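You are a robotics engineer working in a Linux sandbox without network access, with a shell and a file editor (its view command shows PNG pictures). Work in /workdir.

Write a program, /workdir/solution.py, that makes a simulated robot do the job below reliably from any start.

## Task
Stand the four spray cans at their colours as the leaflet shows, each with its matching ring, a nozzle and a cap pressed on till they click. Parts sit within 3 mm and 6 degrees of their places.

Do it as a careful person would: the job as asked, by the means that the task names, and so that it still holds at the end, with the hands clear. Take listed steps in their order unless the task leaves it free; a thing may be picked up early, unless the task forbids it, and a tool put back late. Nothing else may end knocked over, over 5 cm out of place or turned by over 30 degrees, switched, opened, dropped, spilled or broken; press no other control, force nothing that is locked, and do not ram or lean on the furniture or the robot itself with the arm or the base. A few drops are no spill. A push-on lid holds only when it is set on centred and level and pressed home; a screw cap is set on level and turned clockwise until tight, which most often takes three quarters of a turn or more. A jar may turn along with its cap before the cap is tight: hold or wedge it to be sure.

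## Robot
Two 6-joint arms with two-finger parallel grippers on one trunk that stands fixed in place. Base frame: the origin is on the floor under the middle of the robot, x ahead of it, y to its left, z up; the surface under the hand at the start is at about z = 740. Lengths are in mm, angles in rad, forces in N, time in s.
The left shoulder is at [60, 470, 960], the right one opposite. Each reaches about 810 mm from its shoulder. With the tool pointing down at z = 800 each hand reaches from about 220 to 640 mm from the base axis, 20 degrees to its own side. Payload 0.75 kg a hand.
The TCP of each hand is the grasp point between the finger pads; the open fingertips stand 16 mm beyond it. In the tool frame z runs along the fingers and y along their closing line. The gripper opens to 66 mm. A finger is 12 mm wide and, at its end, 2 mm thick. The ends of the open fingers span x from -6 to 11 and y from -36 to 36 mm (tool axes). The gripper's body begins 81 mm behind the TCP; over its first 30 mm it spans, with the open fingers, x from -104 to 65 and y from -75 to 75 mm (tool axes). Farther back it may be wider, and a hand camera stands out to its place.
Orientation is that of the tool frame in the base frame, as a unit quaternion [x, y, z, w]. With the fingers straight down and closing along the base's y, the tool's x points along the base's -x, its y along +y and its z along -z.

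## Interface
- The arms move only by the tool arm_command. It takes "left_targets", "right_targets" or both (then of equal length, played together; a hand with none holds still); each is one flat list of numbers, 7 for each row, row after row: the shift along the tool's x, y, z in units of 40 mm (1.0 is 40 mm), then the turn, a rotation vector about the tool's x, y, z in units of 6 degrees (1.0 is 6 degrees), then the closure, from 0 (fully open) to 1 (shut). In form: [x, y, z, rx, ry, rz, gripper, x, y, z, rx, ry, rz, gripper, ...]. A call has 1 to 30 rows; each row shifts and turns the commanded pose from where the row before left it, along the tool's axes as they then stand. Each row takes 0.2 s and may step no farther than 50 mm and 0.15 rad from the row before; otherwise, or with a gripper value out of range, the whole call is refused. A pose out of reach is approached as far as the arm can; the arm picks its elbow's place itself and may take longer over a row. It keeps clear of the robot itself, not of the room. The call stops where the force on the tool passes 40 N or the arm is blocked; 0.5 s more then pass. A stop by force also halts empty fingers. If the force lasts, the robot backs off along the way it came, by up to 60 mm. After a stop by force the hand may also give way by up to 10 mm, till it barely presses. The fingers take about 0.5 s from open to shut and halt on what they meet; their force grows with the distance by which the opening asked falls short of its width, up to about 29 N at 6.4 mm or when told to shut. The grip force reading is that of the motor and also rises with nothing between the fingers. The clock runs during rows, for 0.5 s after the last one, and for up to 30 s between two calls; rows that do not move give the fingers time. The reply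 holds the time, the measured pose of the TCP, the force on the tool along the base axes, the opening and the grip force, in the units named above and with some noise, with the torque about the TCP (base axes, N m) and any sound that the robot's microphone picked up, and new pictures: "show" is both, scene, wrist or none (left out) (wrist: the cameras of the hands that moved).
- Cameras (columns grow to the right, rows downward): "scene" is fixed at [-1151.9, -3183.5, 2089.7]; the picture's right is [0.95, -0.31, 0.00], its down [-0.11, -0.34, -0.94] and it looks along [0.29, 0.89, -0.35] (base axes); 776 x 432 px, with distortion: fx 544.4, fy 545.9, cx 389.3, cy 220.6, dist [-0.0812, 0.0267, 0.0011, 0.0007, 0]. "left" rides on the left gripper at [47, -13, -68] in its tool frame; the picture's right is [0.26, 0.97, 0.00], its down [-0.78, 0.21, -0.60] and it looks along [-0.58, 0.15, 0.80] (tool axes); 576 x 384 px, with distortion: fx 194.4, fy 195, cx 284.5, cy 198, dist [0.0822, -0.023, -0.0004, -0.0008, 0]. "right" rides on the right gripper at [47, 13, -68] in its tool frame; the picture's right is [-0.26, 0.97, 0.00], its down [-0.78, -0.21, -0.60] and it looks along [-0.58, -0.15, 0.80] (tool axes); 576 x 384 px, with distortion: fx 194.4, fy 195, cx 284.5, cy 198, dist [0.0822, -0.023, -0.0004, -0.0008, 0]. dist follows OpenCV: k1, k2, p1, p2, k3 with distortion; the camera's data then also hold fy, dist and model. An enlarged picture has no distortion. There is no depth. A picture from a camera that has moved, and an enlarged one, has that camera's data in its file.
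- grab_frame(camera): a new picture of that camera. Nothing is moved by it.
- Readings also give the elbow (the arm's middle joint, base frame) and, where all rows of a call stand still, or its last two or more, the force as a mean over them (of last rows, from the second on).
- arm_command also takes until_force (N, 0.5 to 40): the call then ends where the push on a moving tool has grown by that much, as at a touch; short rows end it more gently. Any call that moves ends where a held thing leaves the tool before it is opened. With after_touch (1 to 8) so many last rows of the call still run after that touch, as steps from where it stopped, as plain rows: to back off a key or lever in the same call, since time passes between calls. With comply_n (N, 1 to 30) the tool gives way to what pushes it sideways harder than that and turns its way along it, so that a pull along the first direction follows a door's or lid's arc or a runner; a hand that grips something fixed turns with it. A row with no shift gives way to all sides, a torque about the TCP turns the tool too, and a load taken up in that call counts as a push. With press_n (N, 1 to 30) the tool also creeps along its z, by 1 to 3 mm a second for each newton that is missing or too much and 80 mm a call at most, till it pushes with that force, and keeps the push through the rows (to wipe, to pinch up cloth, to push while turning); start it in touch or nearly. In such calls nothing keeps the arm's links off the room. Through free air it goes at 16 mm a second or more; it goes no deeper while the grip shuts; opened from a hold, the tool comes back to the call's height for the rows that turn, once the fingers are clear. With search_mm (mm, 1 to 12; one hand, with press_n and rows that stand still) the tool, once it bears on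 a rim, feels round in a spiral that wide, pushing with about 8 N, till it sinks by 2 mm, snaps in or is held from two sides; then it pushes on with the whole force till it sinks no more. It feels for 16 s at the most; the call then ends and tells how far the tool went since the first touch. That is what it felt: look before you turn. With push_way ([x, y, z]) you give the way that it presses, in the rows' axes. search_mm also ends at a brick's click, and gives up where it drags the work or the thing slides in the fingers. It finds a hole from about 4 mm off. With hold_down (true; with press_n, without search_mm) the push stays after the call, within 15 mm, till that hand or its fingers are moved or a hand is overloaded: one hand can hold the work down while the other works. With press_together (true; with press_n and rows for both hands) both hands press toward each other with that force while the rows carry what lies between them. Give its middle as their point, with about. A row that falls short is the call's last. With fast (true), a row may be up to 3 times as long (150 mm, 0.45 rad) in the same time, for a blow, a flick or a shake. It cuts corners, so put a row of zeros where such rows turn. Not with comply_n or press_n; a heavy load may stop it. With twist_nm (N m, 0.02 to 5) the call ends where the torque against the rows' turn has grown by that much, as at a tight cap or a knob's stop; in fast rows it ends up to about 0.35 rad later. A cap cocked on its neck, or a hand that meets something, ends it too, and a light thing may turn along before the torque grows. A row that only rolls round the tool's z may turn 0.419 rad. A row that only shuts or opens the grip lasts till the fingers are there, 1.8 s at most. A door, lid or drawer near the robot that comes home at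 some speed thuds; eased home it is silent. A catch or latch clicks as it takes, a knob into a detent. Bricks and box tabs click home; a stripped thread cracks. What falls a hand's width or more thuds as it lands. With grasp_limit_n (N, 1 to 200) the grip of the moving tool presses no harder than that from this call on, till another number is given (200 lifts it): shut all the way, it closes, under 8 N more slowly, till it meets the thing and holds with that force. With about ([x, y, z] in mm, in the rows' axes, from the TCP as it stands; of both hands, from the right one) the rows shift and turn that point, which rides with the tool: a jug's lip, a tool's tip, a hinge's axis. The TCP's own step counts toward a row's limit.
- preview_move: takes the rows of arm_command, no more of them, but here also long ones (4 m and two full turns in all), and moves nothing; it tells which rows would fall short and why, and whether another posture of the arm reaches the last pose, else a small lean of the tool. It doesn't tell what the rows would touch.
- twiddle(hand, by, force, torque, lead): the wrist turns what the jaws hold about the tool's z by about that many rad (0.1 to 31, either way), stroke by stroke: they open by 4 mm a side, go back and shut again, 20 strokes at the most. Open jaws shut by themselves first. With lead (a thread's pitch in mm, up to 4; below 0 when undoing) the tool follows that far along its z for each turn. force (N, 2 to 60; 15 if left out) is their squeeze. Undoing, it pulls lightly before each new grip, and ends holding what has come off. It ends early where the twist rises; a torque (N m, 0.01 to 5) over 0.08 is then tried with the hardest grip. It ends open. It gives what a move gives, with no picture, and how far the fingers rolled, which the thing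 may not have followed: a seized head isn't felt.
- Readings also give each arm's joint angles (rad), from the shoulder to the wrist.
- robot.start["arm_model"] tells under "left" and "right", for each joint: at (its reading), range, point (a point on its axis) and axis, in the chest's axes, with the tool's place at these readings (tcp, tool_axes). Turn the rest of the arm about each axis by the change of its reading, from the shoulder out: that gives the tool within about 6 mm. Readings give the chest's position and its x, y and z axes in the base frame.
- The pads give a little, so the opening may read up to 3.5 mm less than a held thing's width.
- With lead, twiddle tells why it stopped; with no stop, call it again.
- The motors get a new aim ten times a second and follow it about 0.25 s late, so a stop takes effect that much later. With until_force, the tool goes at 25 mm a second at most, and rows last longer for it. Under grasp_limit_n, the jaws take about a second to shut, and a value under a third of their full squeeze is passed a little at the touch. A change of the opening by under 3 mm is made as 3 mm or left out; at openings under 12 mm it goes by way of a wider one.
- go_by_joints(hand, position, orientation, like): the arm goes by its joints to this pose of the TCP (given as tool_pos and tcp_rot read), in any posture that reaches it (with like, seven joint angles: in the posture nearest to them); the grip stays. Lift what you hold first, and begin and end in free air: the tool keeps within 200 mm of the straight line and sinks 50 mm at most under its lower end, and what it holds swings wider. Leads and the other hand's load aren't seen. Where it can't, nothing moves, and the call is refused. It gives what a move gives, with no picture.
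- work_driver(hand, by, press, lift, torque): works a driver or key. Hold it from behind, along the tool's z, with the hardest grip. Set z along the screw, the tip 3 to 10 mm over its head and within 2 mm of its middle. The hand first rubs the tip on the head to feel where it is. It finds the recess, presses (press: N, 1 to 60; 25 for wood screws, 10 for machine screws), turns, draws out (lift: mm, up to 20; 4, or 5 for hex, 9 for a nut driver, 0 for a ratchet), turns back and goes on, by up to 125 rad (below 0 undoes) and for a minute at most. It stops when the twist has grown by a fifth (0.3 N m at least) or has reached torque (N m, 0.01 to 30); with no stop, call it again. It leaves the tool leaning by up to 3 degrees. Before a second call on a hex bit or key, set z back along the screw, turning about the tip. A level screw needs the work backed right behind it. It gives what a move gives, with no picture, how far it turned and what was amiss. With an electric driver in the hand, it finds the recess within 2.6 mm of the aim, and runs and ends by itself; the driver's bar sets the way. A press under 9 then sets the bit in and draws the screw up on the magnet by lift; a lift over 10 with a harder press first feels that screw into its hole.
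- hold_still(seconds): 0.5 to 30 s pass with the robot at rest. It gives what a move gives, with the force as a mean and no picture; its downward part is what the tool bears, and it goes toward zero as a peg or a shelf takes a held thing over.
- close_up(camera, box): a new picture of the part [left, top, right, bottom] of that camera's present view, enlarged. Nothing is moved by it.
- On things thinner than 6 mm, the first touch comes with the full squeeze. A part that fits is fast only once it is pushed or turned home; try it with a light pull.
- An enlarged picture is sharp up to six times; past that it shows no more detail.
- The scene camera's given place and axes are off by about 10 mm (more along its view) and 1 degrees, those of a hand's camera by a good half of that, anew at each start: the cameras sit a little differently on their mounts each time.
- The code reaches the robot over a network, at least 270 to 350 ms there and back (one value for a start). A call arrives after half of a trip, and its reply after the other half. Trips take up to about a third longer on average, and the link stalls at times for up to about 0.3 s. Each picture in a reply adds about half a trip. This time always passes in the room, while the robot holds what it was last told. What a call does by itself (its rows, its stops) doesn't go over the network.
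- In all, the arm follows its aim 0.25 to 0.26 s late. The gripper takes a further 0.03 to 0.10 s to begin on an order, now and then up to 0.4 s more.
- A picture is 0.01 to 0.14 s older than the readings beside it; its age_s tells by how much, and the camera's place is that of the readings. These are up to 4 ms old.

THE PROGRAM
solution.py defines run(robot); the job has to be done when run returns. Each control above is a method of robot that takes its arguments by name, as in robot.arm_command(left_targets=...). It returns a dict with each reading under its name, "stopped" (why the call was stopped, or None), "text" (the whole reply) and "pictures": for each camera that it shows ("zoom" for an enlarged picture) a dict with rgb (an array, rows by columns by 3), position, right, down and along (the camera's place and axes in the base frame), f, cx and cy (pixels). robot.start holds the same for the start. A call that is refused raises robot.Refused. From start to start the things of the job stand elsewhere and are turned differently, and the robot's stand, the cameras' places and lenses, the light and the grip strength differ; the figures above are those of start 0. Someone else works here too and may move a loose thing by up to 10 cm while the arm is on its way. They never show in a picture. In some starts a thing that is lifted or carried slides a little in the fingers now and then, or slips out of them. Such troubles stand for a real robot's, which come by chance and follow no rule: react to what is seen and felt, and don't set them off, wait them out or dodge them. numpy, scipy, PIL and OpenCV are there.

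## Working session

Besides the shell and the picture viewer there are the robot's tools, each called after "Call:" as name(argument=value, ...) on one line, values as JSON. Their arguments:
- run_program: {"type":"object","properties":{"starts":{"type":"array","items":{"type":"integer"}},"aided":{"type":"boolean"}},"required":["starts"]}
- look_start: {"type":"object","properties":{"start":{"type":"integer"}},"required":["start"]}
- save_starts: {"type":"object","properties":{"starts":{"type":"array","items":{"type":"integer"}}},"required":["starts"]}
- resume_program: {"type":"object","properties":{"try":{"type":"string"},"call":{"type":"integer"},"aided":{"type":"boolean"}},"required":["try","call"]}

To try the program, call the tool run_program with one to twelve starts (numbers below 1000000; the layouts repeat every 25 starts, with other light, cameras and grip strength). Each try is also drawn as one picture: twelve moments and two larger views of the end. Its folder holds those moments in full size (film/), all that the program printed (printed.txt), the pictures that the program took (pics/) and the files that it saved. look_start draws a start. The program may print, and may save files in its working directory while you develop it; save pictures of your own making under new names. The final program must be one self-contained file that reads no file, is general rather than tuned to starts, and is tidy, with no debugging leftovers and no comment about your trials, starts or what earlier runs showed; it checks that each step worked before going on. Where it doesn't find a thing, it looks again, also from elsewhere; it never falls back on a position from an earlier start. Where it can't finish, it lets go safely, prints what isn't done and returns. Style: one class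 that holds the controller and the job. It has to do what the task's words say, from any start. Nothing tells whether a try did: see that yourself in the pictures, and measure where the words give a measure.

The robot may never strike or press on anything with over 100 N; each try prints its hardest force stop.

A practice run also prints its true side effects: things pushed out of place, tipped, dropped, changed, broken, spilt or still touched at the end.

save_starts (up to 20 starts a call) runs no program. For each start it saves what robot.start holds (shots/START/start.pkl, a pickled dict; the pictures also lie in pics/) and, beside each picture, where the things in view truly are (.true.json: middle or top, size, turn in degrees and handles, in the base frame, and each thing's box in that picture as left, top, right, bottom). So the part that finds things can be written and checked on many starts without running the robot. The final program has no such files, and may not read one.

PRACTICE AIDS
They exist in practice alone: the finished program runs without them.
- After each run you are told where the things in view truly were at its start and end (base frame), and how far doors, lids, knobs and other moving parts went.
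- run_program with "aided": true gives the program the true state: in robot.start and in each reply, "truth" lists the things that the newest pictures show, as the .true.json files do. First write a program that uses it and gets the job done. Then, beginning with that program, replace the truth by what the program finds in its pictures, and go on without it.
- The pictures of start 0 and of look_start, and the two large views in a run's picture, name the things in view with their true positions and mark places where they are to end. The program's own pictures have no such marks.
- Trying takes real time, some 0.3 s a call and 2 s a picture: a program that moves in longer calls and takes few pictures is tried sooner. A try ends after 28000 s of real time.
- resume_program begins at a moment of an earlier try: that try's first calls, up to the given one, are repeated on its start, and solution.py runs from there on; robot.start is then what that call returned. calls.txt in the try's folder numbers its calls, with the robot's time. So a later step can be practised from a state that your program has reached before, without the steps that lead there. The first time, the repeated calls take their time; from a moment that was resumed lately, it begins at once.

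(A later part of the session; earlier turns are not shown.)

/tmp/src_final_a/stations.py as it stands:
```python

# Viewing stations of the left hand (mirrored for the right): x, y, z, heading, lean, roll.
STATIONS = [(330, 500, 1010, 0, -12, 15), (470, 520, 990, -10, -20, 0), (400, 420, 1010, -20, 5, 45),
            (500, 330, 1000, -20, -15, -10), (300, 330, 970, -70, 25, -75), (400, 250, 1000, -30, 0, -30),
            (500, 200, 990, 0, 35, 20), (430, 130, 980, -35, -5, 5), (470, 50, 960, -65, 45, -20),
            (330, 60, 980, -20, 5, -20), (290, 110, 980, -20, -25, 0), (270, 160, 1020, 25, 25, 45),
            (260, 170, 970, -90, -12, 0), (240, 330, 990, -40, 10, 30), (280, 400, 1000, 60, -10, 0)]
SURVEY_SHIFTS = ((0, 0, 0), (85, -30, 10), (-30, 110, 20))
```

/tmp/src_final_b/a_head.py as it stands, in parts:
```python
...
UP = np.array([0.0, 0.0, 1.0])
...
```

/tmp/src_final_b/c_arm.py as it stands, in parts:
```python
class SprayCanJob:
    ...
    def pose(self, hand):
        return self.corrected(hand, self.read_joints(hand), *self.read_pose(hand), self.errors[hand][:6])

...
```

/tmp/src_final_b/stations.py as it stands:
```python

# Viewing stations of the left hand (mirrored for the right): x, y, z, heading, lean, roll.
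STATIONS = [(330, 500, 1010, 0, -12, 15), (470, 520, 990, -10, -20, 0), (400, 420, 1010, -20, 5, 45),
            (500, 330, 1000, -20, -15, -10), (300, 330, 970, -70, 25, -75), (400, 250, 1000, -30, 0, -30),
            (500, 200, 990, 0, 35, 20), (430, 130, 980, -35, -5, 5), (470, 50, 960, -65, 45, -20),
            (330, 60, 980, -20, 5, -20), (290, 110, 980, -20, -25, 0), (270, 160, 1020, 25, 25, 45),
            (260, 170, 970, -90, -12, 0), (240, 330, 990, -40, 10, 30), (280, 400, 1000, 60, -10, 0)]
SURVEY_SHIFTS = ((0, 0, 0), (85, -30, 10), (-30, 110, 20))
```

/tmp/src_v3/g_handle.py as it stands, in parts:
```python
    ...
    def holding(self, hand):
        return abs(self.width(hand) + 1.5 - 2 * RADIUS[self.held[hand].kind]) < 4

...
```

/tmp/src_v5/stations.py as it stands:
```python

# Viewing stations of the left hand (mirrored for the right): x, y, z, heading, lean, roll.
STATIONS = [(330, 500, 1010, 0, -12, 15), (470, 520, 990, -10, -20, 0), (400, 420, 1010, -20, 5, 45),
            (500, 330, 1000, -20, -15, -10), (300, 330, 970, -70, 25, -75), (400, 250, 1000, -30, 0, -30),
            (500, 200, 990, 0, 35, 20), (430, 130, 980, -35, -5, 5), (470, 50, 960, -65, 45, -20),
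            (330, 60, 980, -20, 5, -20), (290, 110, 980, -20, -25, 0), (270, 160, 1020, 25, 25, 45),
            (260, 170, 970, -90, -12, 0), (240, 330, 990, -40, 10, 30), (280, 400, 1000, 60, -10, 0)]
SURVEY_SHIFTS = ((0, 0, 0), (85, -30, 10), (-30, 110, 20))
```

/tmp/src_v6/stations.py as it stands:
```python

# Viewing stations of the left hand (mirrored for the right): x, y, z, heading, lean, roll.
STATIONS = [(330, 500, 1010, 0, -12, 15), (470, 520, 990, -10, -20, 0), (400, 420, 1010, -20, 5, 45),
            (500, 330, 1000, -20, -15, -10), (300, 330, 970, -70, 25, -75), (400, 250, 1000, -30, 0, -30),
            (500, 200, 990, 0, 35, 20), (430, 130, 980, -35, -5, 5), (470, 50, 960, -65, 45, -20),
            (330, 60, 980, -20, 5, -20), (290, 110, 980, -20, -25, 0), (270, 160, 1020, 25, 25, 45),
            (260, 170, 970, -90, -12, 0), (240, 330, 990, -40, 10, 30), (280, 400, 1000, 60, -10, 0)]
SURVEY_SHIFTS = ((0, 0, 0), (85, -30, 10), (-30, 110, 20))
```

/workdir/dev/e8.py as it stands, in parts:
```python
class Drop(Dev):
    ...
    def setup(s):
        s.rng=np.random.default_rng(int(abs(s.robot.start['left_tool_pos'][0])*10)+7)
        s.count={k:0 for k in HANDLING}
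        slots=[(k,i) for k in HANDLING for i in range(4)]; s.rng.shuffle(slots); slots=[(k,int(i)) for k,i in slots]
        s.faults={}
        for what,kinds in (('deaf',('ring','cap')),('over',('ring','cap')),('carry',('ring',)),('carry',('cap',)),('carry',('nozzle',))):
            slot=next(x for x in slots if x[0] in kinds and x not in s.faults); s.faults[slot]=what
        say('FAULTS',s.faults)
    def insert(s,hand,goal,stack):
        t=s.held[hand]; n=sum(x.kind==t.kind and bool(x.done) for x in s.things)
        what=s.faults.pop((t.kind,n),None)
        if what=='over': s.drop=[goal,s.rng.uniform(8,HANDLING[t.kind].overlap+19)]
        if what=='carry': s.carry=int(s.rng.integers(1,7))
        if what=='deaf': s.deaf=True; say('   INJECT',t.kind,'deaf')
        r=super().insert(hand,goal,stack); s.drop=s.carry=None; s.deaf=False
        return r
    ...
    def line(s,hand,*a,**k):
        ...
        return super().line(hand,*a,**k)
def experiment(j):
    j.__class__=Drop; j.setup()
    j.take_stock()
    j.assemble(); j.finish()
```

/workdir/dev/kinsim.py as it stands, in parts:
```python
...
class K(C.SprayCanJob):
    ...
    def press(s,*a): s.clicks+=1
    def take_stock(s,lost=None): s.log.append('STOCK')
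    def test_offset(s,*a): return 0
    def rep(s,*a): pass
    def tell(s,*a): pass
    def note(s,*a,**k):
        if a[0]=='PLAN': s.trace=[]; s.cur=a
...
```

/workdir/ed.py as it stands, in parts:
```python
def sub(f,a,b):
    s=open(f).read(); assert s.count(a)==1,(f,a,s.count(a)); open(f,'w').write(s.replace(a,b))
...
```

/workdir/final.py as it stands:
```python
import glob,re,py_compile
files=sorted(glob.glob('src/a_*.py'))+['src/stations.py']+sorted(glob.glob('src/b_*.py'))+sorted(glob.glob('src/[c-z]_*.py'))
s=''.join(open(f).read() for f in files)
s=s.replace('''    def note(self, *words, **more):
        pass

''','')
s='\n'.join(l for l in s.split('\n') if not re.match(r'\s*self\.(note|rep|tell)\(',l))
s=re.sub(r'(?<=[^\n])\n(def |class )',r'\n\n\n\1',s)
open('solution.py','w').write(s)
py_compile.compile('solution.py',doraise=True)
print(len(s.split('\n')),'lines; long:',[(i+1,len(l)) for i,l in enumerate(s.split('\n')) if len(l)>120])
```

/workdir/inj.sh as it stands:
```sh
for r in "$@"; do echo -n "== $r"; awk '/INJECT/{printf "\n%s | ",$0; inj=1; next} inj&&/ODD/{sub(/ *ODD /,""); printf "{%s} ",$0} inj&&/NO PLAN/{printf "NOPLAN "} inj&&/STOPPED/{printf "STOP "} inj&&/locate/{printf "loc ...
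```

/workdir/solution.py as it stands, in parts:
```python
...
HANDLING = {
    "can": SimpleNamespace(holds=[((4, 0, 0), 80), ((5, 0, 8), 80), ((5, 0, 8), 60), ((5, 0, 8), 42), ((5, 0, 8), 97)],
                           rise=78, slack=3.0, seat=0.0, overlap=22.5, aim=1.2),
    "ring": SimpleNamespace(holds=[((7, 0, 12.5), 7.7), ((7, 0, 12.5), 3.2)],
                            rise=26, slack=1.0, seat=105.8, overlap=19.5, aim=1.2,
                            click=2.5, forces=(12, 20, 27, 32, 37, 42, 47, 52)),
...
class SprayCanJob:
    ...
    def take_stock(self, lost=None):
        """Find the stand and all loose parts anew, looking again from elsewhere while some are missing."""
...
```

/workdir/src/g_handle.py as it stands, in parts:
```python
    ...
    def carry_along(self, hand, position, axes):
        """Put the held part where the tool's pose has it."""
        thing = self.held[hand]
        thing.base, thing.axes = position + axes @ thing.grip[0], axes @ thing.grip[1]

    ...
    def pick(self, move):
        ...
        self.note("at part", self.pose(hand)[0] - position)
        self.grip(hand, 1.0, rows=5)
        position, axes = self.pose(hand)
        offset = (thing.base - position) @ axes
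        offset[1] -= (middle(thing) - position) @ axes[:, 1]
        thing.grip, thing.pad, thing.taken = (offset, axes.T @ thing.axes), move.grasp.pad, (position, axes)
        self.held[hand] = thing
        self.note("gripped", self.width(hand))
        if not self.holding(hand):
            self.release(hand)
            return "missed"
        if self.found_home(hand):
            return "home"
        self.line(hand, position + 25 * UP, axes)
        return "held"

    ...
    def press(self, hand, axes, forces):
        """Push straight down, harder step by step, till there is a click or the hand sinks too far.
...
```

```bash
cd /workdir && grep -n -B14 -A42 "INJECT cap over" runs/039_start13/log.txt | cut -c1-220; cat runs/039_start13/printed.txt | tail -12 | cut -c1-300
```

```text
396-   truth black safety cap [361.0, -356.0, 763.0] tilt 0 yaw -149.0
397-   truth black safety cap [465.0, -435.0, 763.0] tilt 0 yaw 94.0
398-   truth black safety cap [507.0, 24.0, 890.0] tilt 0 yaw -71.0
399-   truth black safety cap [554.0, -402.0, 763.0] tilt 0 yaw -65.0
400-[818 t1524] PLAN cap yellow 3.36 right 20 32 110 0 [ 361.68 -356.19  746.12] [506.82 -55.98 872.44] [0. 0. 1.] True 
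401-[823 t1534] locate cap 0.89 [-0.37  0.18 -0.15] [0. 0. 1.] v176
402-[825 t1539] at part [1.08 0.32 1.11] 
403-[826 t1541] gripped 35.6 
404-[827 t1543] pick held 
405-[843 t1577] held cap 0.82 0.76 [-0.39 -0.64 -0.15] [ 0.01 -0.    1.  ] v177
406-[844 t1577] target 0.72 [-0.27 -0.18  0.03] v178
407-hover 846 t1582.2 r [ 1.03  0.3  29.83] [ 0.34 -0.37  0.03] F [4.5, 4.3, 0.5] w 35.6 33.0
408-  lower 847 t1584.0 r [-0.88 -0.91 22.82] [-0.19  0.09 -0.09] F [-5.1, -3.9, -2.0] w 35.6 32.9
409-  lower 848 t1585.8 r [-0.09 -0.45 15.01] [-0.08  0.12 -0.07] F [0.3, 0.4, -1.5] w 35.5 32.7
410:   INJECT cap over [ 0.1  -0.34 15.01] width 35.8
411-   truth black safety cap [507.0, -56.0, 892.0] tilt 0 yaw 140.0
412-   truth black safety cap [465.0, -435.0, 763.0] tilt 0 yaw 94.0
413-   truth black safety cap [507.0, 24.0, 890.0] tilt 0 yaw -71.0
414-   truth black safety cap [554.0, -402.0, 763.0] tilt 0 yaw -65.0
415-  lower 850 t1590.4 r [ 1.82  1.02 14.83] [ 0.71 -0.74  0.08] F [1.5, 1.1, 5.5] w 35.8 33.5
416-   ! 851 arm_command ['heard: snap']
417-  lower 851 t1592.2 r [ 1.23  0.22 13.73] [ 0.63 -0.5   0.06] F [3.0, 3.6, 5.7] w 35.8 33.0
418-  lower 852 t1594.0 r [ 1.03  0.52 13.83] [ 0.53 -0.57  0.07] F [-1.2, -1.7, 2.9] w 35.8 33.0
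419-  lower 853 t1595.8 r [ 1.12  0.72 13.83] [ 0.57 -0.67  0.05] F [1.3, 0.6, 2.7] w 35.8 33.4
420-[855 t1598] held cap 0.27 0.77 [ 5.17 -0.02 13.07] [-0.01 -0.    1.  ] v179
421-[856 t1598] target 0.27 [6.16 6.51 5.2 ] v180
422-[856 t1598] delivered False 
423-   truth black safety cap [506.0, -58.0, 908.0] tilt 0 yaw 141.0
424-   truth black safety cap [465.0, -435.0, 763.0] tilt 0 yaw 94.0
425-   truth black safety cap [507.0, 24.0, 890.0] tilt 0 yaw -71.0
426-   truth black safety cap [554.0, -402.0, 763.0] tilt 0 yaw -65.0
427-   ! 864 arm_command ['stopped in row 8 (right hand): the force on the tool passed its limit at 40 N (the readings are from after the stop); the commanded pose is now the measured one']
428-   ! STOPPED 864 arm_command stopped in row 8 (right hand): the force on the tool passed its limit at 40 N (the readings are from after the stop); the commanded pose is now the measured one
429-   ! 866 arm_command ['stopped in row 4 (right hand): the force on the tool passed its limit at 58 N (the readings are from after the stop); the commanded pose is now the measured one']
430-   ! STOPPED 866 arm_command stopped in row 4 (right hand): the force on the tool passed its limit at 58 N (the readings are from after the stop); the commanded pose is now the measured one
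431-   ! 868 arm_command ['stopped in row 4 (right hand): the force on the tool passed its limit at 58 N (the readings are from after the stop); the commanded pose is now the measured one']
432-   ! STOPPED 868 arm_command stopped in row 4 (right hand): the force on the tool passed its limit at 58 N (the readings are from after the stop); the commanded pose is now the measured one
433-  lower 870 t1626.7 r [ -0.39   0.66 128.97] [ 0.46  0.07 -0.52] F [-4.9, -2.5, 13.1] w 35.6 31.8
434-  lower 871 t1628.5 r [ -0.29   0.66 128.97] [ 0.58 -0.02 -0.46] F [-5.1, -3.8, 14.9] w 35.5 31.1
435-[938 t1712] stand [0.36, 0.36, 0.02] 
436-[938 t1712] found? ring yellow 0.14 [ 346.04 -349.84  750.74] [0. 0. 1.] 
437-[938 t1712] found? ring yellow 0.17 [ 360.2  -344.98  736.69] [0. 0. 1.] 
438-[938 t1712] found? ring yellow 0.1 [ 357.42 -403.81  743.24] [0. 0. 1.] 
439-[938 t1712] found? ring yellow 0.28 [508.02 -56.47 765.44] [0. 0. 1.] 
440-[938 t1712] found? ring yellow 0.15 [457.58 -69.67 746.06] [ 0.44 -0.02  0.9 ] 
441-[938 t1712] found? can yellow 0.4 [ 356.26 -346.96  745.2 ] [0. 0. 1.] 
442-[938 t1712] found? nozzle None 0.25 [ 624.11 -337.47  742.55] [-0.5   0.17  0.85] 
443-[938 t1712] found? nozzle None 0.25 [613.49  63.24 742.56] [0.13 0.99 0.  ] 
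444-[938 t1712] found? nozzle None 0.07 [ 563.01 -212.29  751.94] [0. 0. 1.] 
445-[938 t1712] found? nozzle None 0.06 [622.27 667.71 740.06] [-0.69  0.73  0.  ] 
446-[938 t1712] found? nozzle None 0.08 [704.9  667.34 743.45] [-1.    0.01  0.  ] 
447-[938 t1712] found? nozzle None 0.08 [495.85 479.36 725.96] [0. 0. 1.] 
448-[938 t1712] found? cap None 0.77 [ 554.73 -402.3   744.96] [0. 0. 1.] 
449-[938 t1712] found? cap None 0.74 [ 465.64 -435.23  745.38] [0. 0. 1.] 
450-[938 t1712] found? cap None 0.65 [ 558.71 -402.55  741.51] [0. 0. 1.] 
451-[938 t1712] found? cap None 0.19 [507.13 -66.67 768.44] [0.63 0.78 0.  ] 
452-[938 t1712] found? cap None 0.16 [232.53 443.6  734.24] [0. 0. 1.] 
Not done: can at yellow, ring at yellow, nozzle at yellow, cap at yellow
stacks {'red': 4, 'yellow': 0, 'green': 4, 'blue': 4} cpu 2180
```

```bash
cd /workdir && cat src/f_plan.py
```

```text
    # ------------------------------------------------------------------ planning

    def hand_points(self, hand, width):
        """Points on the hand in the tool frame, fingers first, and how many belong to the fingers."""
        fingers = [[x, side * (width / 2 + y), 16 - 64 * t] for t in np.linspace(0, 1, 6) for side in (1, -1)
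                   for x in np.linspace(-27 * t, 11 + 14 * t, 2 + int(2.5 * t)) for y in (0, 2.5 + 23 * t)]
        camera = -13 * SIDE[hand]
        blocks = [((40, 68), (camera - 15, camera + 15), (-60, -95)), ((-30, 30), (-75, 75), (-75, -111)),
                  ((-104, -30), (-30, 30), (-85, -145)), ((-35, 60), (-40, 40), (-111, -200))]
        body = []
        for block in blocks:
            lines = [np.linspace(a, b, int(abs(b - a) / 20) + 2) for a, b in block]
            grid = np.stack(np.meshgrid(*lines), -1).reshape(-1, 3)
            body.append(grid[sum(np.isin(grid[:, i], block[i]) for i in range(3)) > 0])
        return np.vstack([fingers] + body), len(fingers)

    def gaps(self, points, skip=()):
        """The distance of each point from the things, and from the flat furniture."""
        centre = points.reshape(-1, 3).mean(0)
        spread = np.linalg.norm(points - centre, axis=-1).max() + 100
        near = [t for t in self.things + list(self.sockets.values())
                if all(t is not s for s in skip) and np.linalg.norm(middle(t) - centre) < spread]
        to_things = np.min([thing_distance(t, points) for t in near] + [np.full(points.shape[:-1], 99.0)], axis=0)
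        return to_things, np.min([slab_distance(slab, points) for slab in self.slabs.values()], axis=0)

    @staticmethod
    def opening(kind):
        return min(66.0, 2 * RADIUS[kind] + 17)

    @staticmethod
    def grasps(kind, unusual):
        """The usual ways to hold a kind of part, or all ways, each with what speaks against it."""
        holds, leans = (HANDLING[kind].holds, LEANS + FLAT_LEANS) if unusual else (HANDLING[kind].holds[:1], LEANS)
        return [SimpleNamespace(pad=np.array(pad), height=height, lean=lean, cost=2 * (i > 0) + min(lean / 40, 2) ** 2)
                for i, (pad, height) in enumerate(holds) for lean in leans]

    @staticmethod
    def grasp_pose(thing, grasp, heading):
        axes = thing.axes @ tool_axes(heading, grasp.lean)
        return thing.base + grasp.height * thing.axes[:, 2] - axes @ grasp.pad, axes

    def pose_cost(self, hand, thing, position, axes, skip, slack=0.0):
        """How awkward a pose of the hand round the thing is; infinite where it is off limits by more than the slack."""
        raised = position + HANDLING[thing.kind].rise * UP
        reach = max(self.reach(hand, position, axes), self.reach(hand, raised, axes))
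        if not 230 < reach < 588 + slack or axes[2, 2] > -0.15 or abs(axes[2, 1]) > 0.6:
            return np.inf
        high = self.inverse(hand, raised, axes)
        low = self.inverse(hand, position, axes, high)
        bend, strain = min(abs(low[4]), high[4] * np.sign(low[4])), max(self.strain(low), self.strain(high))
        if bend < 0.25 - slack / 60 or abs(low[3] - high[3]) > 0.5 + slack / 60 or strain > 100:
            return np.inf
        points, fingers = self.hand_shapes[hand, thing.kind]
        points = position + points @ axes.T
        to_things, to_slabs = self.gaps(points, skip)
        to_slabs[:fingers] += 10
        gap = min(to_things.min(), to_slabs.min() - 6, thing_distance(thing, points[fingers:]).min())
        if gap < 2.5 - slack:
            return np.inf
        tried = sum(np.exp(np.trace(axes @ failed.T) - 3) ** 4 for place, failed in self.failed_grasps
                    if np.linalg.norm(place - position) < 20)
        return (strain + 12 * tried + 2 * abs(axes[2, 1]) + (max(reach - 530, 0) / 25) ** 2
                + (max(18 - gap, 0) / 6) ** 2 + (max(0.5 - bend, 0) / 0.2) ** 2)

    def grasp_costs(self, thing, grasps, skip):
        """The cost of holding the thing where it is, by hand, grasp and heading."""
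        return np.array([[[self.pose_cost(hand, thing, *self.grasp_pose(thing, grasp, heading), skip) + grasp.cost / 2
                           for heading in HEADINGS] for grasp in grasps] for hand in HANDS])

    def stops(self, thing, axes, counts):
        """Roomy places on the board for the part with those axes: so many for both hands, the left and the right."""
        board, radius = self.slabs["board"], RADIUS[thing.kind]
        spine = np.outer(np.linspace(-0.5, 0.5, 5), axes[:, 2] * [1, 1, 0]) * HEIGHT[thing.kind]
        places = []
        for x in range(260, 540, 20):
            for y in range(-380, 381, 20):
                feet = spine + [x, y, self.table + BOARD_THICKNESS]
                room = min(self.gaps(feet + 5 * UP, [thing])[0].min(), slab_distance(self.slabs["plate"], feet).min())
                on_board = (np.abs((feet - board.centre) @ board.axes) < board.half - radius - 8)[:, :2].all()
                if on_board and room > radius + 12:
                    places.append((feet[0], (max(radius + 45 - room, 0) / 12) ** 2))
        chosen = []
        for hands, count in zip((HANDS, HANDS[:1], HANDS[1:]), counts):
            far = [max(np.linalg.norm(point - self.shoulder[hand]) for hand in hands) for point, _ in places]
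            costs = [cramped + abs(distance - 450) / 50 for (_, cramped), distance in zip(places, far)]
            ranked = [places[i][0] for i in np.argsort(costs) if far[i] < ARM_SPAN]
            for _ in range(count):
                chosen += [point for point in ranked if all(np.linalg.norm(point - other) > 35 for other in chosen)][:1]
        return [make_thing(thing.kind, point + UP * radius * (1 - axes[2, 2]), axes) for point in chosen]

    def plan(self, thing, goal, unusual):
        """The first of the moves that take a part to its goal most easily, by way of up to three stops.

        Costs are kept for each turn of the part about its own axis: a nozzle has to arrive with none, and with
        its outlet clear of the fingers."""
        def moves(source, target):
            return source[..., None] + target[..., TURNED]

        grasps = self.grasps(thing.kind, unusual)
        picks = self.grasp_costs(thing, grasps, [thing])
        places, costs = [goal], [self.grasp_costs(goal, grasps, [thing])]
        to_go = [np.zeros(len(HEADINGS))]
        if thing.kind == "nozzle":
            to_go[0][1:] = np.inf
            facing = costs[0] + FACING_COST
            costs[0] = facing if facing.min() < 10 else np.minimum(facing, costs[0] + AVERTED_COST)
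        if (moves(picks, costs[0]) + to_go[0]).min() > 8 and np.isfinite(picks).any():
            places += self.stops(thing, np.eye(3), (7, 1, 1))
            for heading in np.radians(range(0, 360, 45)) if unusual else ():
                places += self.stops(thing, rot_z(heading) @ rot_y(np.pi / 2), (1, 1, 1))
            costs += [self.grasp_costs(stop, grasps, [thing]) for stop in places[1:]]
            to_go += [np.full(len(HEADINGS), np.inf) for _ in places[1:]]
            steps = [[moves(source, target).min((0, 1, 2)) for target in costs] for source in costs[1:]]
            for _ in range(3):
                to_go[1:] = 3 + (np.array(steps)[:, :, None] + np.array(to_go)[:, TURNED]).min((1, 3))
        totals = np.array([moves(picks, target) + rest for target, rest in zip(costs, to_go)])
        place, hand, grasp, pick, spin = np.unravel_index(totals.argmin(), totals.shape)
        end = make_thing(thing.kind, places[place].base, places[place].axes @ rot_z(np.radians(HEADINGS[spin])))
        return SimpleNamespace(cost=totals.min(), thing=thing, goal=end, last=place == 0, hand=HANDS[hand],
                               grasp=grasps[grasp], heading=HEADINGS[pick])

    def choose_move(self, things, goal):
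        """The first good move that takes one of the things toward the goal, or else the best; None if there is none."""
        moves = []
        for unusual in (False, True):
            for thing in things:
                moves.append(self.plan(thing, goal, unusual))
                if moves[-1].cost < 22:
                    return moves[-1]
        return min((move for move in moves if np.isfinite(move.cost)), key=lambda move: move.cost, default=None)

    def within_reach(self, hand, position, axes):
        """The position, drawn in toward the shoulder if the arm would be all but straight there."""
        inward = unit((self.shoulder[hand] - position + axes[:, 2] * WRIST_TO_TCP) * [1, 1, 0])
        return position + inward * max(self.reach(hand, position, axes) - 580, 0)

    def way_clear(self, hand, start, end):
        """Whether the hand and what it holds keep off everything while the joints turn evenly from start to end."""
        points, held = self.hand_points(hand, max(self.width(hand), 66 * (1 - self.closure[hand])))[0], self.held[hand]
        if held:
            points = np.vstack([points, held.grip[0] + hull_points(held.kind) @ held.grip[1].T])
        poses = [self.forward(hand, q) for q in np.linspace(start, end, int(np.abs(end - start).max() / 0.05) + 2)]
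        swept = np.array([position + points @ axes.T for position, axes in poses])
        loose_cans = not all(self.stack(colour) for colour in COLOURS)
        far = np.linalg.norm((poses[0][0] - poses[-1][0])[:2]) > 40
        if loose_cans and far and not held and swept[..., 2].min() < self.table + HEIGHT["can"] + 24:
            return False
        return min(gap.min() for gap in self.gaps(swept, [held])) > 18

    def near_limit(self):
        """The least x at which a part is carried, so that it stays over the board."""
        return self.slabs["board"].centre[0] - BOARD_SIZE[0] / 2 + 45

    def ways(self, hand, start, end):
        """Series of postures from start to end: the direct one, then for a loaded hand some by way of a third."""
        yield [start, end]
        if self.held[hand] and self.way_clear(hand, start, start) and self.way_clear(hand, end, end):
            half = (start + end) / 2
            centre = (self.forward(hand, start)[0] + self.forward(hand, end)[0]) / 2
            axes = self.forward(hand, half)[1]
            for shift in DETOURS:
                position = centre + np.r_[shift, 0]
                via = self.inverse(hand, position, axes, half)
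                reachable = 230 < self.reach(hand, position, axes) < 580 and self.strain(via) < 100
                if (reachable and position[0] > self.near_limit() and np.abs(via - half).max() < 0.6
                        and self.way_clear(hand, via, via)):
                    yield [start, via, end]

    def travel(self, hand, position, axes, descend=True):
        """Go to a pose: straight up till a way is clear, across and straight down; False if that fails."""
        ends = [self.pose(hand), (position, axes)]
        up, down = [self.joints(hand)], [self.inverse(hand, position, axes)]
        clear = None
        for height in np.arange(min(ends[0][0][2], position[2]), 1080, 12):
            for column, (end, facing) in zip((up, down), ends):
                if height > end[2] + 3:
                    above = self.within_reach(hand, np.r_[end[:2], height], facing)
                    column.append(self.inverse(hand, above, facing, column[-1]))
            clear = next((way for way in self.ways(hand, up[-1], down[-1])
                          if not self.slabs or all(self.way_clear(hand, *leg) for leg in zip(way, way[1:]))), None)
            if clear:
                break
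        legs = [(self.follow, up[1:])] + [(self.swing, q) for q in (clear or [up[-1], down[-1]])[1:]]
        legs += [(self.follow, down[-2::-1])] * descend
        return all(go(hand, way) for go, way in legs if len(way))

    def go(self, hand, position, axes):
        """Take the empty hand to a pose, setting out anew from wherever it halts."""
        return any(self.travel(hand, position, axes) for _ in range(3))
```

```bash
cd /workdir && cat ed.py && cat mk.sh && python3 - <<'E'
from ed import sub
sub('g_handle','''        self.line(hand, position + 13 * UP, axes)
        self.carry_along(hand, *self.pose(hand))
        view, matches''','''        for lift in (13, 19, 25):
            if self.holding(hand) and self.pose(hand)[0][2] < position[2] + 7:
                self.line(hand, position + lift * UP, axes)
        self.carry_along(hand, *self.pose(hand))
        view, matches''')
E
git status 2>/dev/null | head -3; sed -n 130,140p src/g_handle.py
```

```text
def sub(f,a,b):
    s=open(f).read(); assert s.count(a)==1,(f,a,s.count(a)); open(f,'w').write(s.replace(a,b))
def cut(f,a,b,new):
    s=open(f).read(); assert s.count(a)==1,(f,a,s.count(a)); i=s.index(a); k=s.index(b,i) if b else len(s); open(f,'w').write(s[:i]+new+s[k:])
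#!/bin/bash
cd /workdir; cat src/a_*.py src/stations.py src/b_*.py src/[c-y]_*.py dev/harness.py "$@" > solution.py; python3 -m py_compile solution.py

    def found_home(self, hand):
        """Try a part that was taken on a can with a light pull; if the can comes along, leave it there as done."""
        thing, (position, axes) = self.held[hand], self.pose(hand)
        stack = next((s for s in map(self.stack, COLOURS) if s and thing_distance(s[0], middle(thing)) < 8), None)
        if not stack:
            return False
        self.line(hand, position + 13 * UP, axes)
        self.carry_along(hand, *self.pose(hand))
        view, matches = self.look_closely(hand, self.frame_points(stack[0])), []
        for gap in (0, self.pose(hand)[0][2] - position[2]):Traceback (most recent call last):
  File "<stdin>", line 2, in <module>
  File "/workdir/ed.py", line 2, in sub
    s=open(f).read(); assert s.count(a)==1,(f,a,s.count(a)); open(f,'w').write(s.replace(a,b))
      ~~~~^^^
FileNotFoundError: [Errno 2] No such file or directory: 'g_handle'
```

```bash
cd /workdir && python3 - <<'E'
from ed import sub
f='src/g_handle.py'
sub(f,'''        self.line(hand, position + 13 * UP, axes)
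        self.carry_along(hand, *self.pose(hand))
        view, matches''','''        for lift in (13, 19, 25):
            if self.holding(hand) and self.pose(hand)[0][2] < position[2] + 7:
                self.line(hand, position + lift * UP, axes)
        self.carry_along(hand, *self.pose(hand))
        view, matches''')
sub(f,'''            if not self.holding(hand):
                break
            if down and stack and self.clicks == clicks:
                self.press(hand, axes, how.forces)
            if down and (self.clicks > clicks or thing.kind != "nozzle"):
''','''            if self.clicks == clicks and not self.holding(hand):
                break
            if down and stack and self.clicks == clicks:
                self.press(hand, axes, how.forces)
            if self.clicks > clicks or down and thing.kind != "nozzle":
''')
s=open('dev/e8.py').read()
s=s.replace("(('deaf',('ring','cap')),('over',('ring','cap')),('carry',('ring',)),('carry',('cap',)),('carry',('nozzle',)))","(('deaf',('ring',)),('deaf',('cap',)),('over',('ring',)),('over',('cap',)),('over',('nozzle',)))")
s=s.replace("s.rng.uniform(8,HANDLING[t.kind].overlap+19)","s.rng.uniform(*{'ring':(9,24),'cap':(10,24),'nozzle':(7,11)}[t.kind])")
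s=s.replace('''def experiment(j):''','''    def take_stock(s,lost=None):
        s.surveys=getattr(s,'surveys',0)+1
        if s.surveys>9: raise RuntimeError('too many surveys')
        return super().take_stock(lost)
def experiment(j):''')
open('dev/e9.py','w').write(s)
E
python3 final.py && cp solution.py /tmp/solution_c_untested.py && ./mk.sh dev/e9.py && tail -30 dev/harness.py
```

```text
1528 lines; long: []
                for u in s.project(view,s.visible_edges([t],view,s.others(t) if 0 else [])[0]): cv2.circle(im,tuple(np.round(u*16).astype(int)),12,(0,255,0),-1,cv2.LINE_AA,4)
            cv2.imwrite('fit_%03d_%s.jpg'%(view.n,a[0].split()[0]),im)
    def find_missing(s,views,*a):
        super().find_missing(views,*a)
        T={}
        for v in views:
            for t in v.truth: T[t['name'],tuple(t['centre'])]=t
        for t in T.values():
            k=t['name'].split()[-1]
            if k in HANDLING:
                m=[x for x in s.things if x.kind==k and np.linalg.norm(middle(x)-t['centre'])<14]
                tilt=np.degrees(np.arccos(np.clip(m[0].axes[2,2],-1,1))) if m else None
                if t['tilt']>3 or not m or tilt>8: say('   ODD',t['name'],t['centre'],'tilt',t['tilt'],'found',tilt and round(tilt))
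    def test_offset(s,*a): return 0
    def tell(s,name):
        for t in s.truth:
            if name in t['name']: say('   truth',t['name'],t['centre'],'tilt',t.get('tilt'),'yaw',t.get('yaw'))
    def rep(s,h,p=None,R=None,tag=''):
        P,A=s.pose(h)
        say(tag,s.ncall,'t%.1f'%s.state['time_s'],h[0],P if p is None else P-p,'' if R is None else np.degrees(turn_between(R,A)),'F',s.state[h+'_contact_force'],'w',s.width(h),s.state[h+'_grip_force'])
    def dump(s):
        for v in s.views: v.__dict__.pop('edges',None)
        pickle.dump(dict(views=s.views,errors=s.errors,mount=s.mount,start=s.robot.start),open('views.pkl','wb'))
    def find(s,name):
        return [np.array(t['centre']) for t in s.truth if name in t['name']]
def run(robot):
    j=Dev(robot)
    try: experiment(j)
    except Exception: say(traceback.format_exc()); print('CRASH')
    j.dump(); print('stacks',{c:len(j.stack(c)) for c in COLOURS},'cpu',round(time.process_time()))
```

Call:
run_program(starts=[5,8,13,20,2,16], aided=true)

```text
start 5: the program ran to its end; ended at 2291 s after 1164 calls; force stops 0; side effects: none; picture: runs/040_start5/film.png
truly, at the start (base frame, mm): can stand middle [541.0, -49.0, 764.0], turned -92.0 degrees; red spray can middle [512.0, 182.0, 813.0], turned 154.0 degrees; yellow spray can middle [561.0, 325.0, 813.0], turned 55.0 degrees; green spray can middle [593.0, 157.0, 813.0], turned 96.0 degrees; blue spray can middle [433.0, 238.0, 813.0], turned 164.0 degrees; red colour ring middle [434.0, -86.0, 754.0], turned -92.0 degrees; white nozzle middle [362.0, 47.0, 755.0], turned -92.0 degrees; black safety cap middle [395.0, -240.0, 763.0], turned -102.0 degrees; yellow colour ring middle [425.0, 126.0, 754.0], turned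 75.0 degrees; white nozzle middle [376.0, -8.0, 755.0], turned 46.0 degrees; black safety cap middle [481.0, -401.0, 763.0], turned -106.0 degrees; green colour ring middle [432.0, -169.0, 754.0], turned -92.0 degrees; white nozzle middle [358.0, -73.0, 755.0], turned -92.0 degrees; black safety cap middle [575.0, -264.0, 763.0], turned -32.0 degrees; blue colour ring middle [437.0, -3.0, 754.0], turned -92.0 degrees; white nozzle middle [356.0, -133.0, 755.0], turned -92.0 degrees
truly, at the end (base frame, mm): can stand middle [541.0, -49.0, 764.0], turned -92.0 degrees; red spray can middle [555.0, 72.0, 823.0], turned 70.0 degrees; yellow spray can middle [553.0, -9.0, 823.0], turned 95.0 degrees; green spray can middle [550.0, -89.0, 823.0], turned 107.0 degrees; blue spray can middle [548.0, -168.0, 823.0], turned 142.0 degrees; red colour ring middle [555.0, 72.0, 870.0], turned -75.0 degrees; black safety cap middle [555.0, 72.0, 890.0], turned -92.0 degrees; yellow colour ring middle [553.0, -9.0, 870.0], turned 165.0 degrees; black safety cap middle [548.0, -168.0, 890.0], turned -120.0 degrees; green colour ring middle [550.0, -89.0, 870.0], turned -131.0 degrees; black safety cap middle [553.0, -9.0, 890.0], turned -84.0 degrees; blue colour ring middle [548.0, -168.0, 870.0], turned -113.0 degrees; black safety cap middle [550.0, -89.0, 890.0], turned 131.0 degrees
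All four cans are complete.
stacks {'red': 4, 'yellow': 4, 'green': 4, 'blue': 4} cpu 390

start 8: the program ran to its end; ended at 3149 s after 1690 calls; force stops 0; side effects: none; picture: runs/040_start8/film.png
truly, at the start (base frame, mm): can stand middle [540.0, -50.0, 764.0], turned -90.0 degrees; red spray can middle [470.0, 195.0, 813.0], turned -90.0 degrees; yellow spray can middle [569.0, 430.0, 766.0], turned -175.0 degrees; green spray can middle [603.0, 199.0, 813.0], turned 98.0 degrees; blue spray can middle [461.0, 447.0, 766.0], turned -2.0 degrees; red colour ring middle [435.0, -91.0, 754.0], turned -90.0 degrees; white nozzle middle [377.0, 15.0, 755.0], turned 164.0 degrees; black safety cap middle [487.0, -287.0, 763.0], turned 30.0 degrees; yellow colour ring middle [392.0, 147.0, 754.0], turned -40.0 degrees; white nozzle middle [358.0, -20.0, 755.0], turned -90.0 degrees; black safety cap middle [476.0, -354.0, 763.0], turned 44.0 degrees; green colour ring middle [431.0, -196.0, 754.0], turned -135.0 degrees; white nozzle middle [358.0, -80.0, 755.0], turned -90.0 degrees; black safety cap middle [624.0, -290.0, 763.0], turned -95.0 degrees; blue colour ring middle [435.0, -8.0, 754.0], turned -90.0 degrees; white nozzle middle [358.0, -140.0, 755.0], turned -90.0 degrees
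truly, at the end (base frame, mm): can stand middle [540.0, -50.0, 764.0], turned -90.0 degrees; red spray can middle [550.0, 70.0, 823.0], turned -130.0 degrees; yellow spray can middle [550.0, -10.0, 823.0], turned 22.0 degrees; green spray can middle [549.0, -90.0, 823.0], turned 56.0 degrees; blue spray can middle [550.0, -169.0, 823.0], turned -133.0 degrees; red colour ring middle [550.0, 70.0, 870.0], turned -70.0 degrees; black safety cap middle [550.0, -10.0, 890.0], turned 118.0 degrees; yellow colour ring middle [550.0, -10.0, 870.0], turned -127.0 degrees; black safety cap middle [476.0, -354.0, 763.0], turned 44.0 degrees; green colour ring middle [549.0, -90.0, 870.0], turned -164.0 degrees; white nozzle middle [550.0, 70.0, 890.0], turned -91.0 degrees; black safety cap middle [550.0, 70.0, 892.0], turned -74.0 degrees; blue colour ring middle [550.0, -169.0, 870.0], turned -109.0 degrees; white nozzle middle [549.0, -90.0, 890.0], turned -91.0 degrees; black safety cap middle [556.0, -394.0, 763.0], turned 164.0 degrees; custom can board middle [470.0, -50.0, 744.0], turned -90.0 degrees
CRASH
stacks {'red': 3, 'yellow': 4, 'green': 3, 'blue': 2} cpu 779

start 13: the program ran to its end; ended at 2798 s after 1518 calls; force stops 0; side effects: none; picture: runs/040_start13/film.png
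truly, at the start (base frame, mm): can stand middle [497.0, -96.0, 764.0], turned -90.0 degrees; red spray can middle [381.0, 142.0, 813.0], turned 87.0 degrees; yellow spray can middle [411.0, 340.0, 805.0], turned -156.0 degrees; green spray can middle [553.0, 220.0, 813.0], turned 153.0 degrees; blue spray can middle [418.0, 239.0, 813.0], turned -90.0 degrees; red colour ring middle [392.0, -137.0, 754.0], turned -90.0 degrees; white nozzle middle [315.0, -6.0, 755.0], turned -90.0 degrees; black safety cap middle [361.0, -356.0, 763.0], turned -149.0 degrees; yellow colour ring middle [392.0, 29.0, 754.0], turned -90.0 degrees; white nozzle middle [331.0, -66.0, 755.0], turned 55.0 degrees; black safety cap middle [465.0, -435.0, 763.0], turned 94.0 degrees; green colour ring middle [392.0, -220.0, 754.0], turned -90.0 degrees; white nozzle middle [315.0, -126.0, 755.0], turned -90.0 degrees; black safety cap middle [506.0, -305.0, 763.0], turned -41.0 degrees; blue colour ring middle [392.0, -54.0, 754.0], turned -90.0 degrees; white nozzle middle [315.0, -186.0, 755.0], turned -90.0 degrees
truly, at the end (base frame, mm): can stand middle [498.0, -96.0, 764.0], turned -90.0 degrees; red spray can middle [507.0, 24.0, 823.0], turned 47.0 degrees; yellow spray can middle [508.0, -56.0, 823.0], turned 143.0 degrees; green spray can middle [507.0, -135.0, 823.0], turned 93.0 degrees; blue spray can middle [508.0, -216.0, 823.0], turned -150.0 degrees; red colour ring middle [507.0, 24.0, 870.0], turned 19.0 degrees; black safety cap middle [508.0, -56.0, 890.0], turned 141.0 degrees; yellow colour ring middle [508.0, -56.0, 870.0], turned -111.0 degrees; black safety cap middle [465.0, -435.0, 763.0], turned 94.0 degrees; green colour ring middle [507.0, -135.0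, 870.0], turned -122.0 degrees; black safety cap middle [507.0, 24.0, 890.0], turned -82.0 degrees; blue colour ring middle [508.0, -216.0, 870.0], turned -120.0 degrees; black safety cap middle [507.0, -135.0, 890.0], turned -34.0 degrees
Not done: nozzle at blue, cap at blue
stacks {'red': 4, 'yellow': 4, 'green': 4, 'blue': 2} cpu 565

start 20: the program ran to its end; ended at 1956 s after 979 calls; force stops 0; side effects: none; picture: runs/040_start20/film.png
truly, at the start (base frame, mm): can stand middle [493.0, -6.0, 764.0], turned -90.0 degrees; red spray can middle [334.0, 244.0, 813.0], turned 112.0 degrees; yellow spray can middle [439.0, 481.0, 766.0], turned -2.0 degrees; green spray can middle [524.0, 239.0, 813.0], turned -90.0 degrees; blue spray can middle [332.0, 477.0, 766.0], turned 0.0 degrees; red colour ring middle [387.0, -46.0, 754.0], turned -90.0 degrees; white nozzle middle [311.0, 86.0, 755.0], turned -90.0 degrees; black safety cap middle [374.0, -257.0, 763.0], turned 67.0 degrees; yellow colour ring middle [370.0, 149.0, 754.0], turned 139.0 degrees; white nozzle middle [311.0, 26.0, 755.0], turned -90.0 degrees; black safety cap middle [435.0, -360.0, 763.0], turned 53.0 degrees; green colour ring middle [380.0, -165.0, 754.0], turned 136.0 degrees; white nozzle middle [310.0, -34.0, 755.0], turned -90.0 degrees; black safety cap middle [513.0, -214.0, 763.0], turned -66.0 degrees; blue colour ring middle [388.0, 37.0, 754.0], turned -90.0 degrees; white nozzle middle [310.0, -94.0, 755.0], turned -90.0 degrees
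truly, at the end (base frame, mm): can stand middle [493.0, -6.0, 764.0], turned -90.0 degrees; red spray can middle [504.0, 114.0, 823.0], turned 102.0 degrees; yellow spray can middle [504.0, 34.0, 823.0], turned -25.0 degrees; green spray can middle [503.0, -46.0, 823.0], turned -121.0 degrees; blue spray can middle [503.0, -126.0, 823.0], turned -117.0 degrees; red colour ring middle [504.0, 114.0, 870.0], turned -76.0 degrees; black safety cap middle [503.0, -46.0, 890.0], turned 145.0 degrees; yellow colour ring middle [504.0, 34.0, 870.0], turned -160.0 degrees; black safety cap middle [503.0, -126.0, 890.0], turned 115.0 degrees; green colour ring middle [503.0, -46.0, 870.0], turned 176.0 degrees; black safety cap middle [504.0, 34.0, 890.0], turned -108.0 degrees; blue colour ring middle [503.0, -126.0, 870.0], turned -110.0 degrees; black safety cap middle [504.0, 114.0, 890.0], turned -179.0 degrees
All four cans are complete.
stacks {'red': 4, 'yellow': 4, 'green': 4, 'blue': 4} cpu 262

start 2: the program ran to its end; ended at 2262 s after 1164 calls; force stops 0; side effects: none; picture: runs/040_start2/film.png
truly, at the start (base frame, mm): can stand middle [523.0, 49.0, 764.0], turned 95.0 degrees; red spray can middle [410.0, 303.0, 813.0], turned -88.0 degrees; yellow spray can middle [499.0, 541.0, 766.0], turned -178.0 degrees; green spray can middle [548.0, 318.0, 813.0], turned 40.0 degrees; blue spray can middle [388.0, 534.0, 766.0], turned 178.0 degrees; red colour ring middle [386.0, 15.0, 754.0], turned -88.0 degrees; white nozzle middle [304.0, 143.0, 755.0], turned -88.0 degrees; black safety cap middle [429.0, -187.0, 763.0], turned -88.0 degrees; yellow colour ring middle [359.0, 225.0, 754.0], turned 131.0 degrees; white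 nozzle middle [306.0, 83.0, 755.0], turned -88.0 degrees; black safety cap middle [439.0, -342.0, 760.0], turned -127.0 degrees; green colour ring middle [382.0, -127.0, 754.0], turned 14.0 degrees; white nozzle middle [308.0, 23.0, 755.0], turned -88.0 degrees; black safety cap middle [523.0, -206.0, 763.0], turned -16.0 degrees; blue colour ring middle [383.0, 98.0, 754.0], turned -88.0 degrees; white nozzle middle [338.0, -36.0, 755.0], turned 154.0 degrees
truly, at the end (base frame, mm): can stand middle [523.0, 49.0, 764.0], turned 95.0 degrees; red spray can middle [522.0, -71.0, 823.0], turned -84.0 degrees; yellow spray can middle [516.0, 8.0, 823.0], turned 5.0 degrees; green spray can middle [510.0, 88.0, 823.0], turned 15.0 degrees; blue spray can middle [502.0, 168.0, 823.0], turned -42.0 degrees; red colour ring middle [522.0, -71.0, 870.0], turned -103.0 degrees; white nozzle middle [502.0, 168.0, 890.0], turned 95.0 degrees; black safety cap middle [516.0, 8.0, 890.0], turned -177.0 degrees; yellow colour ring middle [516.0, 8.0, 870.0], turned 43.0 degrees; black safety cap middle [502.0, 168.0, 890.0], turned 31.0 degrees; green colour ring middle [510.0, 88.0, 870.0], turned 18.0 degrees; black safety cap middle [522.0, -71.0, 890.0], turned -24.0 degrees; blue colour ring middle [502.0, 168.0, 870.0], turned -73.0 degrees; black safety cap middle [510.0, 88.0, 890.0], turned 22.0 degrees
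All four cans are complete.
stacks {'red': 4, 'yellow': 4, 'green': 4, 'blue': 4} cpu 320

start 16: the program ran to its end; ended at 2857 s after 1499 calls; force stops 0; side effects: none; picture: runs/040_start16/film.png
truly, at the start (base frame, mm): can stand middle [489.0, -5.0, 764.0], turned -90.0 degrees; red spray can middle [417.0, 240.0, 813.0], turned -90.0 degrees; yellow spray can middle [474.0, 481.0, 766.0], turned -176.0 degrees; green spray can middle [485.0, 236.0, 813.0], turned 6.0 degrees; blue spray can middle [373.0, 480.0, 766.0], turned -176.0 degrees; red colour ring middle [384.0, -46.0, 754.0], turned -90.0 degrees; white nozzle middle [307.0, 84.0, 755.0], turned -90.0 degrees; black safety cap middle [359.0, -299.0, 763.0], turned -16.0 degrees; yellow colour ring middle [325.0, 186.0, 754.0], turned -140.0 degrees; white nozzle middle [310.0, 48.0, 755.0], turned -93.0 degrees; black safety cap middle [451.0, -322.0, 763.0], turned -114.0 degrees; green colour ring middle [371.0, -169.0, 754.0], turned -161.0 degrees; white nozzle middle [307.0, -36.0, 755.0], turned -90.0 degrees; black safety cap middle [483.0, -231.0, 763.0], turned 140.0 degrees; blue colour ring middle [375.0, 70.0, 754.0], turned -54.0 degrees; white nozzle middle [308.0, -96.0, 755.0], turned -90.0 degrees
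truly, at the end (base frame, mm): can stand middle [490.0, -5.0, 764.0], turned -90.0 degrees; red spray can middle [499.0, 115.0, 823.0], turned -110.0 degrees; yellow spray can middle [499.0, 35.0, 823.0], turned 63.0 degrees; green spray can middle [500.0, -45.0, 823.0], turned -53.0 degrees; blue spray can middle [500.0, -125.0, 823.0], turned 63.0 degrees; red colour ring middle [499.0, 115.0, 870.0], turned -69.0 degrees; black safety cap middle [499.0, 115.0, 890.0], turned 35.0 degrees; yellow colour ring middle [499.0, 35.0, 870.0], turned -90.0 degrees; black safety cap middle [500.0, -45.0, 890.0], turned -36.0 degrees; green colour ring middle [500.0, -45.0, 870.0], turned -127.0 degrees; black safety cap middle [499.0, 35.0, 890.0], turned -169.0 degrees; blue colour ring middle [500.0, -125.0, 870.0], turned -72.0 degrees; white nozzle middle [500.0, -125.0, 890.0], turned -89.0 degrees; black safety cap middle [500.0, -125.0, 890.0], turned -67.0 degrees
All four cans are complete.
stacks {'red': 4, 'yellow': 4, 'green': 4, 'blue': 4} cpu 635
```

```bash
cd /workdir && python3 final.py && ./inj.sh runs/040_*; grep -n " pull " runs/040_*/log.txt | cut -c1-120
```

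```text
1528 lines; long: []
== runs/040_start13
   INJECT ring over [ 1.49  0.05 11.85] width 31.3 | False ok loc0.62 pull[0.23,0.72] held True 
   INJECT ring deaf | False loc0.88 loc0.85 pull[0.78,0.25] home 
   INJECT nozzle over [ 1.43 -0.86  6.98] width 0.0 | False {white nozzle [597.0, -68.0, 748.0] tilt 90 found None} MISSING {white nozzle [597.0, -68.0, 748.0] tilt 90 found None} MISSING {white nozzle [597.0, -68.0, 748.0] tilt 90 found None} ok loc0.81 held True 
   INJECT cap over [ 0.44 -0.45 15.7 ] width 35.6 | True 
   INJECT cap deaf | False loc0.83 loc0.88 pull[0.7,0.37] home 
== runs/040_start16
   INJECT ring over [-0.1   0.48  7.63] width 31.6 | False ok loc0.67 pull[0.24,0.64] held True 
   INJECT ring deaf | False loc0.69 loc0.73 pull[0.59,0.25] home 
   INJECT nozzle over [-0.48 -1.13  8.81] width 0.0 | False {white nozzle [449.0, -163.0, 766.0] tilt 90 found 90} ok loc0.71 turned loc0.75 held True 
   INJECT cap over [ 0.62  0.99 15.6 ] width 35.7 | True 
   INJECT cap deaf | False loc0.72 loc0.56 pull[0.53,0.26] home 
== runs/040_start2
   INJECT ring over [ 1.51 -1.12 16.88] width 3.0 | False {black safety cap [439.0, -343.0, 760.0] tilt 19 found 17} ok loc0.63 pull[0.23,0.73] held True 
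   INJECT ring deaf | False loc0.67 loc0.7 pull[0.54,0.21] home 
   INJECT nozzle over [-0.98 -0.11  9.57] width 0.0 | False {white nozzle [500.0, 280.0, 756.0] tilt 90 found 90} {black safety cap [439.0, -343.0, 760.0] tilt 19 found 17} ok loc0.81 held True 
   INJECT cap deaf | False loc0.69 loc0.59 pull[0.59,0.26] home 
   INJECT cap over [-0.35  1.78 23.24] width 0.0 | False {black safety cap [439.0, -343.0, 760.0] tilt 18 found 17} ok loc0.65 pull[0.3,0.67] held True 
== runs/040_start20
   INJECT ring deaf | False loc0.72 loc0.7 pull[0.66,0.29] home 
   INJECT ring over [-0.94  0.84  9.43] width 31.3 | False ok loc0.83 pull[0.31,0.82] held True 
   INJECT nozzle over [-0.72  0.01  6.93] width 0.0 | False {white nozzle [409.0, 57.0, 756.0] tilt 90 found 90} ok loc0.95 held True 
   INJECT cap over [ 1.42  0.59 16.18] width 36.1 | True 
   INJECT cap deaf | False loc0.97 loc0.98 pull[0.79,0.35] home 
== runs/040_start5
   INJECT ring deaf | False loc0.64 loc0.77 pull[0.66,0.24] home 
   INJECT ring over [ 0.53 -0.15 14.05] width 3.2 | False ok loc0.68 pull[0.23,0.71] held True 
   INJECT nozzle over [-0.31 -1.01  9.42] width 0.0 | False {white nozzle [479.0, -349.0, 756.0] tilt 90 found 90} ok loc0.74 turned loc0.77 turned loc0.86 held False {white nozzle [477.0, -350.0, 756.0] tilt 90 found 90} ok loc0.75 turned loc0.79 held True 
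   INJECT cap deaf | False loc0.75 loc0.75 pull[0.63,0.3 home 
   INJECT cap over [ 3.06  1.48 10.89] width 36.4 | True 
== runs/040_start8
   INJECT ring deaf | False loc0.65 loc0.8 pull[0.21,0.82] held True 
   INJECT ring over [-0.46 -0.45 20.42] width 0.0 | False ok loc0.82 pull[0.24,0.8 held True 
   INJECT nozzle over [-0.79  0.45  7.85] width 0.0 | False {white nozzle [647.0, -14.0, 748.0] tilt 90 found None} MISSING {white nozzle [647.0, -14.0, 748.0] tilt 90 found None} ok loc0.89 held True 
   INJECT cap deaf | False loc0.71 loc0.7 pull[0.6,0.17] home 
   INJECT cap over [-0.36  1.38 21.75] width 0.0 | False 
runs/040_start13/log.txt:192:[384 t732] pull ring [0.23 0.72] 10.78 v90
runs/040_start13/log.txt:239:[459 t864] pull ring [0.78 0.25] 9.08 v98
runs/040_start13/log.txt:593:[1449 t2677] pull cap [0.7  0.37] 7.68 v432
runs/040_start16/log.txt:186:[345 t677] pull ring [0.21 0.75] 9.32 v62
runs/040_start16/log.txt:256:[466 t898] pull ring [0.24 0.64] 9.3 v99
runs/040_start16/log.txt:303:[536 t1027] pull ring [0.59 0.25] 11.81 v107
runs/040_start16/log.txt:696:[1457 t2774] pull cap [0.53 0.26] 12.1 v339
runs/040_start2/log.txt:204:[437 t846] pull ring [0.23 0.73] 8.83 v119
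runs/040_start2/log.txt:272:[540 t1042] pull ring [0.54 0.21] 12.4 v130
runs/040_start2/log.txt:473:[919 t1791] pull cap [0.59 0.26] 10.86 v193
runs/040_start2/log.txt:546:[1083 t2104] pull cap [0.3  0.67] 11.85 v233
runs/040_start20/log.txt:161:[313 t620] pull ring [0.66 0.29] 8.92 v59
runs/040_start20/log.txt:238:[466 t911] pull ring [0.31 0.82] 9.31 v97
runs/040_start20/log.txt:540:[970 t1937] pull cap [0.79 0.35] 11.1 v167
runs/040_start5/log.txt:165:[320 t645] pull ring [0.66 0.24] 8.02 v59
runs/040_start5/log.txt:220:[432 t856] pull ring [0.23 0.71] 8.42 v94
runs/040_start5/log.txt:592:[1115 t2192] pull cap [0.63 0.3 ] 9.41 v209
runs/040_start8/log.txt:170:[314 t630] pull ring [0.21 0.82] 8.22 v59
runs/040_start8/log.txt:257:[471 t925] pull ring [0.24 0.8 ] 9.82 v99
runs/040_start8/log.txt:619:[1628 t3019] pull cap [0.6  0.17] 12.36 v547
```

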